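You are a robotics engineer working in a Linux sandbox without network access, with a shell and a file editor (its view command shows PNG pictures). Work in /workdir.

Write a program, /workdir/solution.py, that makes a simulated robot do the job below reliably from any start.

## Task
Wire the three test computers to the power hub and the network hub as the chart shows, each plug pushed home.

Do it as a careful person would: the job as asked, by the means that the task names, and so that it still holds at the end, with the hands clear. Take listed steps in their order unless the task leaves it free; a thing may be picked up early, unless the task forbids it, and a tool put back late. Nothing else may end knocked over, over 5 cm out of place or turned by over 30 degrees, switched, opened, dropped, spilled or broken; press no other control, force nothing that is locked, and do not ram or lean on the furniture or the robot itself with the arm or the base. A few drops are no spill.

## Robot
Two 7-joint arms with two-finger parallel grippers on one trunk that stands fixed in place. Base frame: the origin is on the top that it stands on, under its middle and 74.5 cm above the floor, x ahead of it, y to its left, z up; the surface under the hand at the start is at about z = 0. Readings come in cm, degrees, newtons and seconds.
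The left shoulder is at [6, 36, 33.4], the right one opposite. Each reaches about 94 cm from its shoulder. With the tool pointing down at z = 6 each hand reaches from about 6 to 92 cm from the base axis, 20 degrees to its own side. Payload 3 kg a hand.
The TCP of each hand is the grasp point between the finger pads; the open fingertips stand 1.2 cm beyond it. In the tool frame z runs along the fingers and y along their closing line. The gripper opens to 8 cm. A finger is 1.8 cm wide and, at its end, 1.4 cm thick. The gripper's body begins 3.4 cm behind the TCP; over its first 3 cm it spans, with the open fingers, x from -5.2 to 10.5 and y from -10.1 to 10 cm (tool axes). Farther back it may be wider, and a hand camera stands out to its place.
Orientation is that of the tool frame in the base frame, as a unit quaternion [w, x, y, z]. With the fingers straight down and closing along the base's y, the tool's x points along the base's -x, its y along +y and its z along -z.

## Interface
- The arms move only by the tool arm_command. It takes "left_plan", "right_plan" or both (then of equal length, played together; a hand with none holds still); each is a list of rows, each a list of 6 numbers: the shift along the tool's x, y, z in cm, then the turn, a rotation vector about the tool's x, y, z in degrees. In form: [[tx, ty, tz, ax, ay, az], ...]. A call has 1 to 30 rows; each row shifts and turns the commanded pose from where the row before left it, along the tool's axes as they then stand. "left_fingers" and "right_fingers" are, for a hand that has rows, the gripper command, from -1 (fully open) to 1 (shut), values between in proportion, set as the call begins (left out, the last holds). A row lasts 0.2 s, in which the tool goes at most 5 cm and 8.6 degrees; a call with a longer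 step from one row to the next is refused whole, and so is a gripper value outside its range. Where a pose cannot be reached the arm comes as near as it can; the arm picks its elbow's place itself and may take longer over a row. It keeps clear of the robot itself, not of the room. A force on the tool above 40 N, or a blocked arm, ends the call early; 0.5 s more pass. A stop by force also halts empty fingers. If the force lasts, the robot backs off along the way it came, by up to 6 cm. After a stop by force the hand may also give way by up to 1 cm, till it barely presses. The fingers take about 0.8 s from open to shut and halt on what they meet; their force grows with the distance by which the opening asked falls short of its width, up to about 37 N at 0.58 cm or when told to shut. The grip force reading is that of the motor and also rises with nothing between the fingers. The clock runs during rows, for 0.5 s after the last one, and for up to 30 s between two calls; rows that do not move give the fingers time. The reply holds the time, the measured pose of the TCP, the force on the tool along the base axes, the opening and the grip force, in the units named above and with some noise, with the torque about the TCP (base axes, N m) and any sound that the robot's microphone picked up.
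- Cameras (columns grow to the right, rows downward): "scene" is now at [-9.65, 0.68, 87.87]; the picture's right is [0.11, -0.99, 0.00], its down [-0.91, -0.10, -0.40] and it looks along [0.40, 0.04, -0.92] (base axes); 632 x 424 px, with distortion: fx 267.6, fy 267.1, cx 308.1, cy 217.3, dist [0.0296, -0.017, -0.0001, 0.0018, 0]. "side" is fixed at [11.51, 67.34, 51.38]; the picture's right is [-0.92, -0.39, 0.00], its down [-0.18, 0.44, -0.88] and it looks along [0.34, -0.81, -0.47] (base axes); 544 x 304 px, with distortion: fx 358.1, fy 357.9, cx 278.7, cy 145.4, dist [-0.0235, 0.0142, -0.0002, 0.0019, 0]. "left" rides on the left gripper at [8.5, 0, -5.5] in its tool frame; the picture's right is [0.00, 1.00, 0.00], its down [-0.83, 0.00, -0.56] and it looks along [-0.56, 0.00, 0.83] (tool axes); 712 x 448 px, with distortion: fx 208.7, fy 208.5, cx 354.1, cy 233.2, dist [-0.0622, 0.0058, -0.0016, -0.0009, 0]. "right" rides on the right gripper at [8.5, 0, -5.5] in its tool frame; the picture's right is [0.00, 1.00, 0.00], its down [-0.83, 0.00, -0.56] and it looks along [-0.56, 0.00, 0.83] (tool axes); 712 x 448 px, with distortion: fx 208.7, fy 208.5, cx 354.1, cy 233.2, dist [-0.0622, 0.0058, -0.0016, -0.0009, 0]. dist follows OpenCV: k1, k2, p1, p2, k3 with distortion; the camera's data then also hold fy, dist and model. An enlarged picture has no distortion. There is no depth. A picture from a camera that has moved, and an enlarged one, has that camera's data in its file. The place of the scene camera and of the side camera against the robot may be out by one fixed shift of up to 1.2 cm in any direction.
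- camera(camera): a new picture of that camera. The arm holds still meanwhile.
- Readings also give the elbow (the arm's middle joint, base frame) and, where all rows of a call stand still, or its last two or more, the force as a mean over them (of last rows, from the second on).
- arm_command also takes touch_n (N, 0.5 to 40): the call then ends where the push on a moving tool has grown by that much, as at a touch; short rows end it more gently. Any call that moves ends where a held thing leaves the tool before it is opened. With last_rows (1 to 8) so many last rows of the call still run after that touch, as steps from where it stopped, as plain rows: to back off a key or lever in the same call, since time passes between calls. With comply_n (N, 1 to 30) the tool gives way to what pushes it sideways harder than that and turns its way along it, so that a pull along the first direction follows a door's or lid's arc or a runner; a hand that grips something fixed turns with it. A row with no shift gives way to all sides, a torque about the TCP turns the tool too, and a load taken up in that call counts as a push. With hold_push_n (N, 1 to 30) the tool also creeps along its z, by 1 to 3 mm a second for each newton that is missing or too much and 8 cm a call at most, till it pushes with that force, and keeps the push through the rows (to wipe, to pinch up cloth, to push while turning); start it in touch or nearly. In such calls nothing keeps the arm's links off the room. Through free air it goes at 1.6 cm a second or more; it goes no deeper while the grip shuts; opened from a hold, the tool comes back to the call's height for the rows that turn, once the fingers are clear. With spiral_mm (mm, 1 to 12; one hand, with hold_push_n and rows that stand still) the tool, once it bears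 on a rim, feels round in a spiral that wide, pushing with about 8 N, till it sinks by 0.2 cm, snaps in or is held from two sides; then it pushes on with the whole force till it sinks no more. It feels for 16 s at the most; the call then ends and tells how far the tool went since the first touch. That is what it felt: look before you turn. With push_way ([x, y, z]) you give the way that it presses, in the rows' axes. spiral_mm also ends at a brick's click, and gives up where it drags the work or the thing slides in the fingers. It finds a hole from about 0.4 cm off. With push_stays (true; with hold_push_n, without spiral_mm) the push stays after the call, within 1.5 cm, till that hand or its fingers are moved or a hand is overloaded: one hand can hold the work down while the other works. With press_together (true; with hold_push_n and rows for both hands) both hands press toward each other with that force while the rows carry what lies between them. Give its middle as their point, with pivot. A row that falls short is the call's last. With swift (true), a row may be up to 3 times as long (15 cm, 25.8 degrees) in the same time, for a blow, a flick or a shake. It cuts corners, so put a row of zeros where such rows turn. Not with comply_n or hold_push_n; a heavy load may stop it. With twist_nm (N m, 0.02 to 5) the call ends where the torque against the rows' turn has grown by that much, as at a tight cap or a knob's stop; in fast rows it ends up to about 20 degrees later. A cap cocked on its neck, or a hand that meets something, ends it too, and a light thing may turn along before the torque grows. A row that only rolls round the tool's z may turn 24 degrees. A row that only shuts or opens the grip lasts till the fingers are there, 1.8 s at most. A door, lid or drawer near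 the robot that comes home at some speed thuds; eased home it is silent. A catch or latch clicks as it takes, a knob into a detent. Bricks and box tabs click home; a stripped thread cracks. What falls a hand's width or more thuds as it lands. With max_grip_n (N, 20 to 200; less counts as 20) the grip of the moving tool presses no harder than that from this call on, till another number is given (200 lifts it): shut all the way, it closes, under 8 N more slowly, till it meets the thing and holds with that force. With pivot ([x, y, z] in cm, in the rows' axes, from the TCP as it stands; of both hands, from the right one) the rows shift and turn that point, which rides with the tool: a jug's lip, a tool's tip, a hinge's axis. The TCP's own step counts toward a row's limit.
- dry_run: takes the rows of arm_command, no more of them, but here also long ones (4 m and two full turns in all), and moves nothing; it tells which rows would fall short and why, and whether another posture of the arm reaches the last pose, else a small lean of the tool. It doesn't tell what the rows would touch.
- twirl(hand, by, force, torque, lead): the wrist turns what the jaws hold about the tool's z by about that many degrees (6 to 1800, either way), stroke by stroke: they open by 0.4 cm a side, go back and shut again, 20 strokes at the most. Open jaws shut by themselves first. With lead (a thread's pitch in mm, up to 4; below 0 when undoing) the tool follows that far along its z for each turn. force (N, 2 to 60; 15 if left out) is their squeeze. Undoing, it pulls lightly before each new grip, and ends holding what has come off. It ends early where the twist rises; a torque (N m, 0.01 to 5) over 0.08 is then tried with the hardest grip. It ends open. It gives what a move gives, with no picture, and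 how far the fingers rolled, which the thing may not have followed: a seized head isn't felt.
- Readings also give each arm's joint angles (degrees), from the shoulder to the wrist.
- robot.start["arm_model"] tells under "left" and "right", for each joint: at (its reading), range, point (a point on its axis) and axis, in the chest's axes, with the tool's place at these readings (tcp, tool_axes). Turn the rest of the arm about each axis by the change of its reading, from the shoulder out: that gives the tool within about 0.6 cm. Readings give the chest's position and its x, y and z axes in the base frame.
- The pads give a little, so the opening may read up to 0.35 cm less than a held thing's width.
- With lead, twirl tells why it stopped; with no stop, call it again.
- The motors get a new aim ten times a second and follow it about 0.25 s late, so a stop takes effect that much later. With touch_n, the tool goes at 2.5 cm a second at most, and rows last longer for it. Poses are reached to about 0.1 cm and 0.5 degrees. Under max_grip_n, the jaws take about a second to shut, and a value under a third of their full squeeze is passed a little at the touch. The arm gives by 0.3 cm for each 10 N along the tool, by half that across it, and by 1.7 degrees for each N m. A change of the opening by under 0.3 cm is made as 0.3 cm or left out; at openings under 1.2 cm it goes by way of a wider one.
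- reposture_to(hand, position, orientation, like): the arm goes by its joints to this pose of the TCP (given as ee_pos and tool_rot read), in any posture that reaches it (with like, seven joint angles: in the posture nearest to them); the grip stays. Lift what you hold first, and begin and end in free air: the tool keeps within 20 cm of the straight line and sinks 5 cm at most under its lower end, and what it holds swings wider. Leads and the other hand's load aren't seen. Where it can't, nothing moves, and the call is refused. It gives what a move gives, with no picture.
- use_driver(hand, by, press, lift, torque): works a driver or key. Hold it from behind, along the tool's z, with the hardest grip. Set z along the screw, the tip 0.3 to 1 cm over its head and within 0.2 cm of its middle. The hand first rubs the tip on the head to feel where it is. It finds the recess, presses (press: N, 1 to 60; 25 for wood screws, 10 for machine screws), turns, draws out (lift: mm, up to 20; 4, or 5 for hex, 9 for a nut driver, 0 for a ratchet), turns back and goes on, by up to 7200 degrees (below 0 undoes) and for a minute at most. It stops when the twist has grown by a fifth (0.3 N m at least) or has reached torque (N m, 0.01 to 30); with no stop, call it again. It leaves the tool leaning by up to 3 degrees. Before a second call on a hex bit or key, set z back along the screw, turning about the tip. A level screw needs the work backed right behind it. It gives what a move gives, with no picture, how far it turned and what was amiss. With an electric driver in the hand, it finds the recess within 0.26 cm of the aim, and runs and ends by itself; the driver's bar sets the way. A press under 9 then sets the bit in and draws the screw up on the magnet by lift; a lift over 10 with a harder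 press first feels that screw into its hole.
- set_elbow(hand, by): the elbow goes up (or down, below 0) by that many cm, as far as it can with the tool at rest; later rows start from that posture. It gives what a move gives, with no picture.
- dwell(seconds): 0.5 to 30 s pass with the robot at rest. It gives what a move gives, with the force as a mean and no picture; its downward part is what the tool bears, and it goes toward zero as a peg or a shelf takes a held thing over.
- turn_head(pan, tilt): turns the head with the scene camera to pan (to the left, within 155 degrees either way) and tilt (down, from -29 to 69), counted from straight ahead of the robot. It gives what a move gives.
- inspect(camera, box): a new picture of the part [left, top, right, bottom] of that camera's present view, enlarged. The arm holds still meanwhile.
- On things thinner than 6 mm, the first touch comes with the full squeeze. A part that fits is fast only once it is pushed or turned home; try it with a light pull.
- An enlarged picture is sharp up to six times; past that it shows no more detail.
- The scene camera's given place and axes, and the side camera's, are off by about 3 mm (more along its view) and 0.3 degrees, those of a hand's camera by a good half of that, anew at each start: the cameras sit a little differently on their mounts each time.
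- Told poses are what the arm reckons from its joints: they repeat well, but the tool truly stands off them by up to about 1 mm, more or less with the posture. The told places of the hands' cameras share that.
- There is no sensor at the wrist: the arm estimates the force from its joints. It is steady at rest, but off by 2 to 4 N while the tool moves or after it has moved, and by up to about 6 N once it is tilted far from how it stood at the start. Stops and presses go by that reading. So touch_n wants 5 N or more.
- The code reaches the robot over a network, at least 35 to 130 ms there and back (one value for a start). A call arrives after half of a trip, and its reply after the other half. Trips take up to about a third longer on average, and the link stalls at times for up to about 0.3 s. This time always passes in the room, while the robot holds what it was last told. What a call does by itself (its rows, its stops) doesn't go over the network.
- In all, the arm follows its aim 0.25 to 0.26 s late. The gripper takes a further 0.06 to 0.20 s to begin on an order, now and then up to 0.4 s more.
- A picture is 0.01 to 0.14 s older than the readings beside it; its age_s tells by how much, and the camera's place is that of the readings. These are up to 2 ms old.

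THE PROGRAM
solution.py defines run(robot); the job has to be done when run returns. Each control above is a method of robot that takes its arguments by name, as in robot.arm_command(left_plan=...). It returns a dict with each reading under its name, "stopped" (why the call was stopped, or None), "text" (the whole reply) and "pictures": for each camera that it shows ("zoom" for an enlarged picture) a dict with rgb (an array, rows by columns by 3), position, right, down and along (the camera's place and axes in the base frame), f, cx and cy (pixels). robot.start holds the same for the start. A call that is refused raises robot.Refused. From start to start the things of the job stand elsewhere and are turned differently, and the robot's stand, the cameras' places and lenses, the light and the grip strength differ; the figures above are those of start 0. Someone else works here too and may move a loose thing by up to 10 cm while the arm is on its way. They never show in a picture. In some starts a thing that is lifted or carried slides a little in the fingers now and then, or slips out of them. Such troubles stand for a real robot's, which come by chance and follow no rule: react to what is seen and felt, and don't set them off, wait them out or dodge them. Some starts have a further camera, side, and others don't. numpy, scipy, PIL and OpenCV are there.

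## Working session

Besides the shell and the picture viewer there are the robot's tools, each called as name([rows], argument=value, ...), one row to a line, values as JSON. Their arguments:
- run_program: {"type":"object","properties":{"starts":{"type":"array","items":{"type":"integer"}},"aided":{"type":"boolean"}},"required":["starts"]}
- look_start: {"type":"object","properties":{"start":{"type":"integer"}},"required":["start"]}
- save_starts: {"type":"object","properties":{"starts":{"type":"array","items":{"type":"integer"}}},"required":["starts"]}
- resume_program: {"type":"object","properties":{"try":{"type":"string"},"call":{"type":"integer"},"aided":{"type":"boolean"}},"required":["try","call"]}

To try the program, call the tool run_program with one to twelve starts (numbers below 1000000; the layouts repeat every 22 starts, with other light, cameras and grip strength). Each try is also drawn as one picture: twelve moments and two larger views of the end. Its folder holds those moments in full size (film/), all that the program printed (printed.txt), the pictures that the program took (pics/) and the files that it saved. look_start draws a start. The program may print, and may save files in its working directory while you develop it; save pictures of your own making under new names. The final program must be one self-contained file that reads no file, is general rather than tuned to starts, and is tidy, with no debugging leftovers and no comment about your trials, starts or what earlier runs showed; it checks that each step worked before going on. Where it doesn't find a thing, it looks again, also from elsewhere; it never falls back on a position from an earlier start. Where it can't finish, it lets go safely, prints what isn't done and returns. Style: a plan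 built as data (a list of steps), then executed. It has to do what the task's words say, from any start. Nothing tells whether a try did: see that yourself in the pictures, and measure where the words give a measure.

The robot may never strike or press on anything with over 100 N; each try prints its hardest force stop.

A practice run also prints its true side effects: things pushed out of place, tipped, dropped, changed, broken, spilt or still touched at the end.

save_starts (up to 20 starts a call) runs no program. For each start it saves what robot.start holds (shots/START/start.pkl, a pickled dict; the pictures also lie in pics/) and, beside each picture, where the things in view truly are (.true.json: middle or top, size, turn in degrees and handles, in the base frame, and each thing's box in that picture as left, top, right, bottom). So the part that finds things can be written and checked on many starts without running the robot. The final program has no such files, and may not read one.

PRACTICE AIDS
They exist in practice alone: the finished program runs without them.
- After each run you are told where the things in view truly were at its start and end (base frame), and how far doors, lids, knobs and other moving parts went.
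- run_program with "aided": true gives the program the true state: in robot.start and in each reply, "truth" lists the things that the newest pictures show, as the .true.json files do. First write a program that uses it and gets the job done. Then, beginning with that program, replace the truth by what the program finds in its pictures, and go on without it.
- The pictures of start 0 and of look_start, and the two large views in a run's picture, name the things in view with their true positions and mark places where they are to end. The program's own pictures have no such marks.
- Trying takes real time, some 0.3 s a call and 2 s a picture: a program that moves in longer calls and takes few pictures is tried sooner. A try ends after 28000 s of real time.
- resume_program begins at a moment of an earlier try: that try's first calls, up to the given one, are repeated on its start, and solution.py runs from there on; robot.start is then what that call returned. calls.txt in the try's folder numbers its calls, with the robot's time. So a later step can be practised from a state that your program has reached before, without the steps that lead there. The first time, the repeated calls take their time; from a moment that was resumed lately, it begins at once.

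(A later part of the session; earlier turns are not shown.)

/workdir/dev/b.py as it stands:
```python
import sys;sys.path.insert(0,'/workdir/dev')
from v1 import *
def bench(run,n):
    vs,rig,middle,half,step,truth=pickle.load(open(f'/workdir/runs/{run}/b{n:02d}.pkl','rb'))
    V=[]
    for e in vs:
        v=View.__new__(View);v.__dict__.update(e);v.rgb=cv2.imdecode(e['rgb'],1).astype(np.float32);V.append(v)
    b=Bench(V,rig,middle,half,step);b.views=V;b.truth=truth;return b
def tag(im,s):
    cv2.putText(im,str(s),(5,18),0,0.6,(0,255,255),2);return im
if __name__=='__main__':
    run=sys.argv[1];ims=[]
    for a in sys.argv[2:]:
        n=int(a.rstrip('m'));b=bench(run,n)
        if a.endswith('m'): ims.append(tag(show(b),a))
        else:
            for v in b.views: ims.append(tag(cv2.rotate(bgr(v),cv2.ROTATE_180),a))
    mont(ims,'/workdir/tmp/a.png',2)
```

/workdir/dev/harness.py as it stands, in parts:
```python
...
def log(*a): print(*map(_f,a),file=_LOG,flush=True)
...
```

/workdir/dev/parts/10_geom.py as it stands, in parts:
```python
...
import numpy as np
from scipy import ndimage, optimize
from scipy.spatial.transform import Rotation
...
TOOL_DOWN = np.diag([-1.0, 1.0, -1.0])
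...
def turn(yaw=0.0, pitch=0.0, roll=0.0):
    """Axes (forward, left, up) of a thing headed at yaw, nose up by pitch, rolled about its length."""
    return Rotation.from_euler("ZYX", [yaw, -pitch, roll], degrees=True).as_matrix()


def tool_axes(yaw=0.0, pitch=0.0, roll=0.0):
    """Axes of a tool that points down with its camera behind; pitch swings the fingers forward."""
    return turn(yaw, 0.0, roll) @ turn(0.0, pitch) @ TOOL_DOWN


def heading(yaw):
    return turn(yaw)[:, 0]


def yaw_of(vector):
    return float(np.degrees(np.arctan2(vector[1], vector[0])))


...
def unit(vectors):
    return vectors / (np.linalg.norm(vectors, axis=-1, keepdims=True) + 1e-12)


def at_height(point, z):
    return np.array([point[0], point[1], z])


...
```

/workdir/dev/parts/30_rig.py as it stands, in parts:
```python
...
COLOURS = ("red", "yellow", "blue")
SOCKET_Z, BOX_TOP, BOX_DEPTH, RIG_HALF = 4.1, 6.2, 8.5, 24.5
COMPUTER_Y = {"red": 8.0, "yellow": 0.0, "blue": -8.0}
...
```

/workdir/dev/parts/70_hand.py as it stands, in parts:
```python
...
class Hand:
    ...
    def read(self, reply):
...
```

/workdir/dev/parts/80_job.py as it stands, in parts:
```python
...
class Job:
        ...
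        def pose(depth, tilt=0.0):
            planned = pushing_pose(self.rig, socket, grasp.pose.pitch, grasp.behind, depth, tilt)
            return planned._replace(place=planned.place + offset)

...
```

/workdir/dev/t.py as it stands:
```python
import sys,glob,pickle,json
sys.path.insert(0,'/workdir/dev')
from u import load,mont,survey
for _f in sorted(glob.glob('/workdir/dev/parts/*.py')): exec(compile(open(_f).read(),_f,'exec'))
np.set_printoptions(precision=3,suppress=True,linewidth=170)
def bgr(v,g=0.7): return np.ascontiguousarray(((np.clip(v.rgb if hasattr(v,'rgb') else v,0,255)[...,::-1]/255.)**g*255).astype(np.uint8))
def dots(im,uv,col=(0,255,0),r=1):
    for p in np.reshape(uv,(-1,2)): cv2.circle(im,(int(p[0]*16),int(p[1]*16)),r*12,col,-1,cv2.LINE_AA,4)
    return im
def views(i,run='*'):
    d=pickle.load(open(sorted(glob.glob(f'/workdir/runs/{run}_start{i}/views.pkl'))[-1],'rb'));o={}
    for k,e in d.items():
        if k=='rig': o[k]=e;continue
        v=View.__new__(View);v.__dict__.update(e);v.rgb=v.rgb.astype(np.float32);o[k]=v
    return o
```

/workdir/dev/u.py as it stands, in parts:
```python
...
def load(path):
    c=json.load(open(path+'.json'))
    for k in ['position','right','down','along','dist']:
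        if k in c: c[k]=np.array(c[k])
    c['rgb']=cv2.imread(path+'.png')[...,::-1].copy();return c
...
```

```bash
cd /workdir; cat > dev/m.py <<'E'
import re,glob,sys,numpy as np
sys.path.insert(0,'/workdir/dev')
SY={'POWER 1':21.6,'POWER 2':18.2,'POWER 3':14.8,'red 5 V':9.8,'red NET':6.2,'yellow 5 V':1.8,'yellow NET':-1.8,'blue 5 V':-6.2,'blue NET':-9.8,'NETWORK 1':-14.8,'NETWORK 2':-18.2,'NETWORK 3':-21.6}
PL=r'<(\w+) (\w+) \[\s*([-\d.]+)\s+([-\d.]+)\s*\] y(\S+) s(\S+) w([\d.]+)( @[^>]+)?>'
def moves(pats):
  out=[]
  for pat in pats:
    for d in sorted(glob.glob(f'/workdir/runs/{pat}*')):
        try: L=open(d+'/log.txt').read().split('\n')
        except: continue
        leads=ch=pend=None;rig=None
        for l in L:
            m=re.search(r'measure_sockets.* -> True \[\s*(\S+)\s+(\S+)',l)
            if m: rig=np.array([float(m[1]),float(m[2])])
            if 'loose_leads' in l and rig is not None:
                P=[(np.array([float(m[2]),float(m[3])])-rig,float(m[4]),m[7].strip(' @'),m[0]) for m in re.findall(PL,l)]
                leads=list(zip(P[::2],P[1::2]))
                if pend:
                    for a,b in leads:
                        if b[2]==pend[2]: out.append((d.split('/')[-1],*pend,a))
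                    pend=None
            m=re.search(r'(?:chosen|look_closely -> \(B\d+) '+PL,l)
            if m and rig is not None: ch=np.array([float(m[3]),float(m[4])])-rig
            m=re.search(r'push_in (.*) -> True',l)
            if m and leads and ch is not None:
                for a,b in leads:
                    for A,B in ((a,b),(b,a)):
                        if np.linalg.norm(A[0]-ch)<1 and not A[2] and not B[2]: pend=(A,B,m[1])
  return out
if __name__=='__main__':
  rows=[]
  for d,A,B,s,N in moves(sys.argv[1:]):
    sg=np.sign(A[0][1]-B[0][1])
    rows.append(((SY[s]-B[0][1])*sg,'%-11s %-6s A d%4.1f y%3.0f | B d%4.1f yaw%4.0f gap %5.1f -> adv %4.1f out %4.1f yaw %4.0f'%(d,A[3],-A[0][0],-A[1]*sg,-B[0][0],-B[1]*sg,(SY[s]-B[0][1])*sg,N[0][0]-B[0][0],-(N[0][1]-B[0][1])*sg,-N[1]*sg)))
  for _,r in sorted(rows): print(r)
E
python dev/m.py 009 01
```

```text
013_start0  yellow A d 6.5 y  1 | B d 6.9 yaw   1 gap  -2.3 -> adv  2.9 out -0.4 yaw  -52
013_start0  red    A d 7.6 y 10 | B d 8.5 yaw  10 gap   2.8 -> adv  1.9 out  2.1 yaw   22
012_start0  red    A d 7.6 y 10 | B d 8.5 yaw  10 gap   2.8 -> adv  2.0 out  2.0 yaw   23
012_start0  black  A d 8.2 y -6 | B d 9.3 yaw -10 gap   3.1 -> adv  4.4 out  1.7 yaw    2
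013_start4  red    A d11.7 y-11 | B d11.3 yaw  -6 gap   3.2 -> adv  3.8 out  2.5 yaw   23
013_start2  red    A d 5.9 y-12 | B d 5.0 yaw -12 gap   3.4 -> adv  0.1 out -0.1 yaw   -7
013_start6  black  A d 9.9 y 10 | B d10.7 yaw  10 gap   3.7 -> adv  2.2 out  2.3 yaw   36
012_start0  black  A d 6.1 y -1 | B d 6.4 yaw  -3 gap   4.3 -> adv  1.2 out  0.2 yaw   11
013_start0  black  A d 6.1 y -1 | B d 6.5 yaw  -2 gap   4.4 -> adv  1.1 out  0.2 yaw   12
013_start6  black  A d 8.8 y 11 | B d 8.6 yaw  10 gap   4.6 -> adv  1.8 out  1.1 yaw   24
012_start0  yellow A d15.2 y  2 | B d12.6 yaw  -2 gap   6.0 -> adv  1.1 out  1.0 yaw   27
013_start2  black  A d 8.9 y 20 | B d10.5 yaw  21 gap   6.2 -> adv  1.0 out  0.2 yaw   44
013_start2  black  A d 6.9 y-11 | B d 6.0 yaw -12 gap   6.5 -> adv  0.3 out -0.4 yaw   13
013_start2  yellow A d 6.6 y-46 | B d 7.9 yaw  39 gap   8.6 -> adv  0.1 out  0.4 yaw   40
012_start0  black  A d 9.0 y-16 | B d 7.6 yaw -18 gap  16.7 -> adv  1.3 out -0.9 yaw   46
013_start0  black  A d 9.1 y-17 | B d 7.7 yaw -18 gap  16.9 -> adv  1.5 out -0.9 yaw   45
013_start6  black  A d 7.7 y  5 | B d 7.9 yaw   5 gap  17.1 -> adv  0.9 out -0.6 yaw   50
013_start4  blue   A d11.1 y -5 | B d10.7 yaw  -5 gap  18.8 -> adv  1.4 out -1.1 yaw   55
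013_start6  blue   A d 6.9 y-22 | B d 5.3 yaw -23 gap  18.9 -> adv  1.0 out -1.5 yaw   41
012_start0  blue   A d 8.2 y-10 | B d 7.2 yaw -12 gap  19.7 -> adv  1.1 out -1.4 yaw   50
013_start0  blue   A d 8.2 y-13 | B d 7.3 yaw -16 gap  19.8 -> adv  5.0 out  2.2 yaw   45
013_start4  black  A d 7.6 y -5 | B d 6.9 yaw  -8 gap  19.9 -> adv -2.4 out -40.4 yaw   93
013_start2  blue   A d 7.3 y 11 | B d 8.3 yaw  12 gap  20.3 -> adv  5.6 out  3.2 yaw   60
013_start0  black  A d 9.2 y 10 | B d 8.2 yaw   5 gap  21.4 -> adv  4.6 out  2.5 yaw   61
013_start6  red    A d 9.9 y 29 | B d12.1 yaw  29 gap  23.5 -> adv  3.5 out  4.7 yaw   82
013_start4  black  A d 3.9 y  0 | B d 4.2 yaw  -3 gap  23.8 -> adv  0.5 out -2.6 yaw   53
013_start4  yellow A d 7.3 y-12 | B d 6.2 yaw -12 gap  27.0 -> adv -0.2 out -2.7 yaw   50
013_start6  yellow A d 9.6 y-16 | B d 8.0 yaw -20 gap  27.7 -> adv  1.0 out -5.8 yaw   64
013_start2  black  A d 8.5 y-20 | B d 6.3 yaw -19 gap  37.0 -> adv -5.9 out -10.4 yaw   84
```

```bash
cd /workdir; grep -n -B7 'pick_up -> False' runs/013_start2/log.txt | grep -v 'look_closely\|choose_grasp\|loose_leads' | cut -c1-170 | head -40; grep -n -B7 'pick_up -> False' runs/013_start0/log.txt runs/013_start4/log.txt -h | grep -v 'look_closely\|choose_grasp\|loose_leads\|^--' | cut -c1-170 | head -50
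```

```text
65-  #128 chosen <red patch [ 35.6 -18.4] y-5 s1.00 w1.45> G([ 35.2 -18.4   1.5] y-5 p12 o2.3 b0.0 direct c0.1) red NET
66-  #130 still_there B20 -> True
67-      stop#132 the arm was blocked (forearm on something outside); the comm [ 35.29 -18.41   2.34]
68-      elbow (26.40 -43.18 57.90)
69:  #133 pick_up -> False 2.30 5.93
--
160-      straighten [ 55. -20. -14. 133.  12.  85.  40.] [ 51. -20. -11. 133.  13.  85.  39.]
164-  #315 chosen <yellow patch [ 32.6 -16. ] y38 s0.78 w0.15> G([ 31.9 -16.5   1.4] y14 p4 o3.2 b0.7 direct c3.4) in[-0.5  2. ] yellow NET
165-  #317 still_there B44 -> True
166-      stop#322 the force on the tool changed by as much as was asked; the c [ 31.95 -16.42   2.47]
167:  #323 pick_up -> False 3.20 5.98
171-  #329 chosen <yellow patch [ 33.6 -16.7] y32 s1.00 w1.44> G([ 32.7 -17.1   1.4] y8 p4 o3.2 b0.7 direct c5.9) in[-0.2  1.2] yellow NET
172-  #331 still_there B47 -> True
173-      stop#336 the force on the tool changed by as much as was asked; the c [ 32.8  -16.97   2.38]
174:  #337 pick_up -> False 3.20 5.91
178-  #343 chosen <yellow patch [ 34.2 -16.3] y31 s1.00 w1.49> G([ 33.9 -16.4   1.5] y15 p12 o2.9 b0.0 direct c1.8) in[-0.2  0.9] yellow NET
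179-  #345 still_there B50 -> True
180-      stop#350 the force on the tool changed by as much as was asked; the c [ 33.82 -16.29   2.6 ]
181:  #351 pick_up -> False 2.88 5.87
210-      elbow (35.31 -43.90 45.40)
211-      straighten [150. -75. -87. 132. -81.  83. 102.] [149. -69. -84. 131. -76.  79. 103.]
215-  #418 chosen <black round [31.5 15.3] y-17 s0.97 w0.96> G([31.3 15.4  1.4] y-17 p4 o1.9 b0.0 direct c0.0) red 5 V
216-  #420 still_there B49 -> True
217:  #423 pick_up -> False 2.00 13.16
255-      straighten [ 56. -20. -16. 132.  12.  85.  40.] [ 50. -19. -10. 132.  13.  86.  38.]
259-  #491 chosen <yellow patch [ 36.5 -27.7] y-51 s0.96 w1.45> G([ 27.6 -19.8   1.5] y-14 p-16 o1.2 b12.3 c9.1) in[-1.6  2.2] yellow NET
260-  #493 still_there B62 -> True
261-      stop#498 the force on the tool changed by as much as was asked; the c [ 27.57 -19.64   1.84]
262:  #501 pick_up -> False 1.21 5.81
35-  #78 push_in blue 5 V -> True
39-  #83 chosen <black flat [41.7  2.9] y54 s0.93 w1.69> G([39.5  0.1  1.4] y21 p4 o2.3 b3.3 c4.6) POWER 3
40-  #85 still_there B14 -> True
41-      stop#88 the force on the tool passed its limit at 40 N (the readings [39.5   0.12  1.29]
42:  #90 pick_up -> False 2.35 6.06
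163-      straighten [ 67. -20. -33. 130.   4.  87.  37.] [ 37. -16.  -6. 130.  11.  89.  29.]
167-  #285 chosen <yellow patch [ 39.1 -37.9] y-51 s1.00 w1.43> G([ 37.  -35.3   1.4] y-6 p-4 o3.2 b3.3 c5.6) NETWORK 2
168-  #287 still_there B49 -> True
169-      stop#289 the force on the tool changed by as much as was asked; the c [ 37.06 -35.32   1.84]
170:  #290 pick_up -> False 3.20 5.91
177-  #306 put_down P([ 26.2 -18.1   1.5] y0 p-16) 0.00 ->
178-      straighten [ 44. -17. -13. 130.   9.  88.  31.] [ 37. -16.  -6. 130.  11.  88.  29.]
182-  #313 chosen <yellow patch [ 26.2 -16.4] y-122 s1.00 w1.64> G([ 26.4 -16.1   1.5] y238 p12 o2.5 b0.0 direct c0.1) NETWORK 2
183-  #316 still_there B55 -> True
184:  #321 pick_up -> False 2.52 5.93
185-      straighten [ 16. -17.  13. 130.  15.  90.  24.] [ 36. -16.  -5. 130.  11.  89.  28.]
189-  #329 chosen <yellow patch [ 26.  -16.4] y-121 s1.00 w1.64> G([ 26.2 -16.1   1.5] y239 p12 o2.5 b0.0 direct c2.6) NETWORK 2
190-  #332 still_there B58 -> True
191:  #337 pick_up -> False 2.48 5.87
274-  #457 choose_end -> None
278-  #462 chosen <yellow patch [46.1 20.5] y1 s0.40 w1.04> G([42.4 20.4  1.5] y1 p20 o1.2 b3.3 c4.4) in[ 0.  -1.5] leave NETWORK 2
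279-  #464 still_there B94 -> True
280:  #472 pick_up -> False 1.19 5.69
314-  #514 choose_end -> None
318-  #519 chosen <yellow patch [46.7 20.5] y0 s0.43 w1.04> G([41.1 20.5  1.5] y0 p12 o1.2 b5.3 c4.7) in[0.3 0.6] leave NETWORK 2
319-  #521 still_there B111 -> True
320:  #529 pick_up -> False 1.19 5.85
324-  #535 chosen <yellow patch [46.2 20.4] y-0 s0.42 w1.09> G([42.4 20.5  1.5] y-0 p20 o1.2 b3.3 c4.4) in[-0.  -1.5] leave NETWORK 2
325-  #537 still_there B114 -> True
326:  #545 pick_up -> False 1.19 5.87
327-      straighten [ 51.   0. -15. 112.  15.  88.  33.] [ 51.   0. -15. 112.  15.  88.  33.]
331-  #552 chosen <yellow patch [46.2 20.4] y-0 s0.42 w1.04> G([42.4 20.5  1.5] y-0 p20 o1.2 b3.3 c6.9) in[0.3 0.6] leave NETWORK 2
332-  #554 still_there B117 -> True
333:  #562 pick_up -> False 1.19 5.78
334-      straighten [ 64.   0. -27. 112.  14.  88.  33.] [ 64.   0. -27. 112.  14.  89.  33.]
338-  #569 chosen <yellow patch [46.3 20.5] y0 s0.40 w1.04> G([40.7 20.4  1.5] y0 p12 o0.9 b5.3 c11.7) in[ 0.  -1.2] leave NETWORK 2
339-  #571 still_there B120 -> True
340:  #579 pick_up -> False 0.99 5.92
341-      straighten [ 75.   0. -39. 112.  15.  89.  33.] [ 75.   0. -39. 112.  15.  89.  33.]
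345-  #586 chosen <yellow patch [46.3 20.5] y0 s0.41 w1.04> G([40.7 20.5  1.5] y0 p12 o1.2 b5.3 c9.7) in[ 0.  -1.5] leave NETWORK 2
```

```bash
cd /workdir; python dev/b.py 013_start2 43 46 49 52; grep -n 'look_closely' runs/013_start2/log.txt | sed -n '14,20p' | cut -c1-120
```

```text
162:  #315 look_closely -> (B43 <yellow patch [ 32.6 -16. ] y38 s0.78 w0.15>)
169:  #329 look_closely -> (B46 <yellow patch [ 33.6 -16.7] y32 s1.00 w1.44>)
176:  #343 look_closely -> (B49 <yellow patch [ 34.2 -16.3] y31 s1.00 w1.49>)
184:  #358 look_closely -> (B52 <yellow patch [ 34.9 -16.3] y25 s1.00 w1.44>)
199:  #388 look_closely -> (B55 <black round [32.  19.9] y-22 s0.98 w1.14>)
208:  #407 look_closely -> (B58 <black flat [28.2 13.2] y84 s0.82 w1.59>)
```

View /workdir/tmp/a.png

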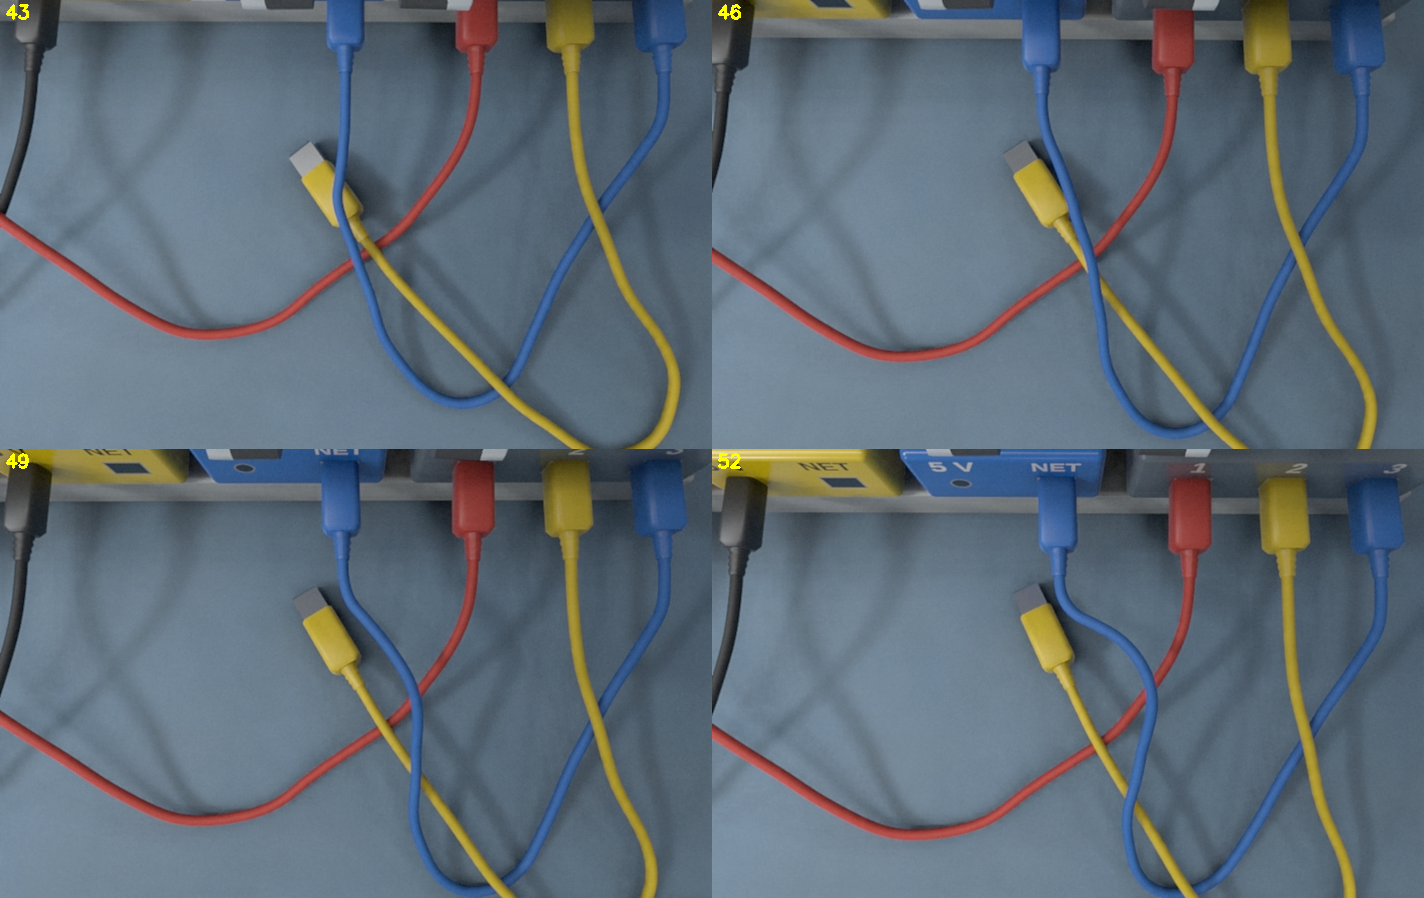

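```bash
cd /workdir; python dev/q.py 013_start6 7 6
```

```text
69/workdir/dev/q.py:14: SyntaxWarning: invalid escape sequence '\w'
  m=re.search('push_in (.*) -> (\w)',l)
```

View /workdir/tmp/a.png

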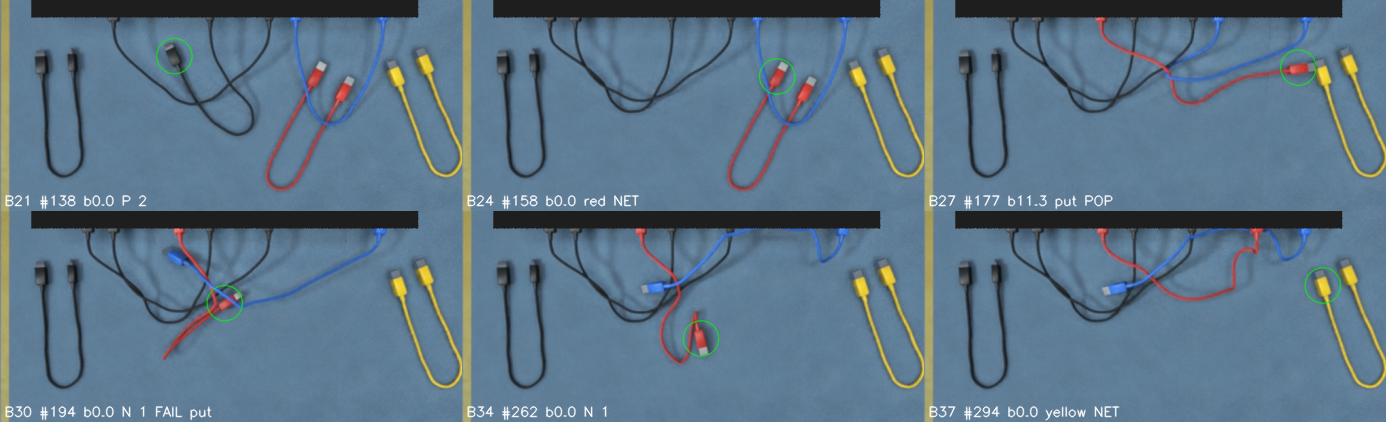

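```bash
cd /workdir; cp -r dev/parts tmp/parts_013; python - <<'E'
import re
def sub(f,a,b,n=1):
    s=open(f).read();assert a in s,(f,a);open(f,'w').write(s.replace(a,b) if n==0 else s.replace(a,b,n))
g='dev/parts/10_geom.py'
sub(g,'from scipy import ndimage, optimize','from scipy import ndimage')
sub(g,'''    return Rotation.from_euler("ZYX", [yaw, -pitch, roll], degrees=True).as_matrix()


def tool_axes(yaw=0.0, pitch=0.0, roll=0.0):
    """Axes of a tool that points down with its camera behind; pitch swings the fingers forward."""
    return turn(yaw, 0.0, roll) @ turn(0.0, pitch) @ TOOL_DOWN


def heading(yaw):
    return turn(yaw)[:, 0]
''','''    (cy, cp, cr), (sy, sp, sr) = np.cos(np.radians([yaw, pitch, roll])), np.sin(np.radians([yaw, pitch, roll]))
    return (np.array([[cy, -sy, 0], [sy, cy, 0], [0, 0, 1]]) @ np.array([[1, 0, 0], [0, cr, -sr], [0, sr, cr]])
            @ np.array([[cp, 0, -sp], [0, 1, 0], [sp, 0, cp]]))


class Pose(namedtuple("Pose", "place yaw pitch roll", defaults=[0.0])):
    """A tool that points down with its camera behind; pitch swings the fingers forward, roll to the left."""

    @property
    def axes(self):
        return turn(*self[1:]) @ TOOL_DOWN

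    def moved(self, offset):
        return self._replace(place=self.place + offset)

    def at(self, z):
        return self._replace(place=at_height(self.place, z))

    def toward(self, other, share):
        return Pose(*(a + (b - a) * share for a, b in zip(self, other)))


def heading(yaw):
    return np.array([np.cos(np.radians(yaw)), np.sin(np.radians(yaw)), 0.0])
''')
sub(g,'nose up by pitch, rolled about its length."""','nose up by pitch, its left side raised by roll."""')
sub('dev/parts/30_rig.py','SOCKET_Z, BOX_TOP, BOX_DEPTH, RIG_HALF = 4.1, 6.2, 8.5, 24.5','SOCKET_Z, BOX_TOP, RIG_HALF = 4.1, 6.2, 24.5')
E
grep -n 'BOX_DEPTH\|turn([^)]*,[^)]*,' dev/parts/*.py; cat dev/parts/35_chart.py | head -50
cat > dev/k2.py <<'E'
import sys;sys.path.insert(0,'/workdir/dev')
from t import *
S=pickle.load(open('/workdir/shots/0/start.pkl','rb'))
class Arm:
    def __init__(s,name):
        M=s.M=S['arm_model'][name];s.side=1 if name=='left' else -1;s.shoulder=np.array([6,36*s.side,33.38])
        s.AX=unit(np.array(M['axis']));s.PT=np.array(M['point']);s.AT=np.array(M['at']);s.LO,s.HI=np.array(M['range']).T
    def fk(s,q):
        R=np.eye(3);t=np.array([0,0,33.38]);P=[];A=[]
        rs=Rotation.from_rotvec(s.AX*(q-s.AT)[:,None],degrees=True).as_matrix()
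        for a,p,r in zip(s.AX,s.PT,rs):
            P.append(R@p+t);A.append(R@a);t=t+R@(p-r@p);R=R@r
        return R@s.M['tcp']+t,R@np.array(s.M['tool_axes']).T,np.array(P),np.array(A)
    def step(s,q,pose,it=4,lock=False):
        for _ in range(it):
            p,R,P,A=s.fk(q);J=np.vstack([np.cross(A,p-P).T/100,A.T])
            if lock: J[:,2]=0
            e=np.r_[(pose.place-p)/100,Rotation.from_matrix(pose.axes@R.T).as_rotvec()]
            d=np.degrees(J.T@np.linalg.solve(J@J.T+1e-5*np.eye(6),e));q=q+d*min(1,20/np.abs(d).max())
        return q
    def planar(s,pose):
        az=yaw_of(pose.place-20.7*pose.axes[:,2]-s.shoulder)
        return s.step(np.array([-s.side*az,10,0,120,0,60,s.side*(pose.yaw-az)],float),pose,25,True)
    def go(s,q,a,b):
        n=int(max(np.linalg.norm(a.place-b.place)/2,abs(a.yaw-b.yaw)/4,abs(a.pitch-b.pitch)/3))+1;Q=[]
        for k in range(1,n+1):
            q=s.step(q,a.toward(b,k/n),2);Q.append(q)
        return s.step(q,b),np.array(Q)
def P(x,y,z,yaw=0,p=0,r=0): return Pose(np.array([x,y,z],float),yaw,p,r)
E
```

```text
dev/parts/10_geom.py:21:def turn(yaw=0.0, pitch=0.0, roll=0.0):


def flatten(view, origin, down, right, shape, step):
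    """The picture laid onto a plane: pixel (row, column) is at origin + step * (row * down + column * right)."""
    rows, columns = np.mgrid[:shape[0], :shape[1]]
    uv = view.project(origin + step * (rows[..., None] * np.asarray(down) + columns[..., None] * np.asarray(right)))
    return sample(view.rgb, uv), view.holds(uv)


def paint(rgb):
    """How clearly each pixel has each of the three strong colours, from 0 to 1."""
    red, green, blue = np.moveaxis(np.log(rgb + 8.0), -1, 0)
    return {"red": smoothstep(red - np.maximum(green, blue), 0.3, 0.65),
            "yellow": smoothstep(np.minimum(red, green) - blue, 0.35, 0.7) * smoothstep(green - red, -0.65, -0.45),
            "blue": smoothstep(blue - red, 0.65, 0.95) * smoothstep(blue - green, 0.2, 0.4)}


def spot_rig(view):
    """The rig's rough pose from the tops of the three computers, or None."""
    step, best = 0.25, (0.5, None)
    top = np.pad(np.ones((28, 28), np.float32), 6)
    top = cv2.GaussianBlur(top / top.sum(), (0, 0), 1.6)
    for yaw in np.arange(-30, 31, 2.5):
        axes = turn(yaw)
        corner = np.array([45.0, 0.0, BOX_TOP]) + axes @ [37.5, 62.5, 0.0]
        rgb, seen = flatten(view, corner, -axes[:, 0], -axes[:, 1], (300, 500), step)
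        match = sum(np.roll(cv2.filter2D((share * seen).astype(np.float32), -1, top),
                            round(COMPUTER_Y[colour] / step), 1) for colour, share in paint(rgb).items()) / 3
        row, column = np.unravel_index(np.argmax(match), match.shape)
        if match[row, column] > best[0]:
            face = corner - axes @ [row * step + 3.5, column * step, 0.0]
            best = (match[row, column], np.array([face[0], face[1], SOCKET_Z, yaw]))
    return best[1]


# ------------------------------------------------------------------ the chart

CHART_FOOT, CHART_LEAN = 9.8, 31.0
Wire = namedtuple("Wire", "colour sockets")


def colour_name(rgb):
    """The name of a colour on the chart; rgb is given as a share of the paper's."""
    shares = paint(np.asarray(rgb) * 200)
    strongest = max(shares, key=shares.get)
    return strongest if shares[strongest] > 0.3 else "black" if np.mean(rgb) < 0.33 else "grey"


def read_chart(view, rig):
    """The wires of the chart that leans somewhere behind the rig, or None if the picture doesn't give them all."""
```

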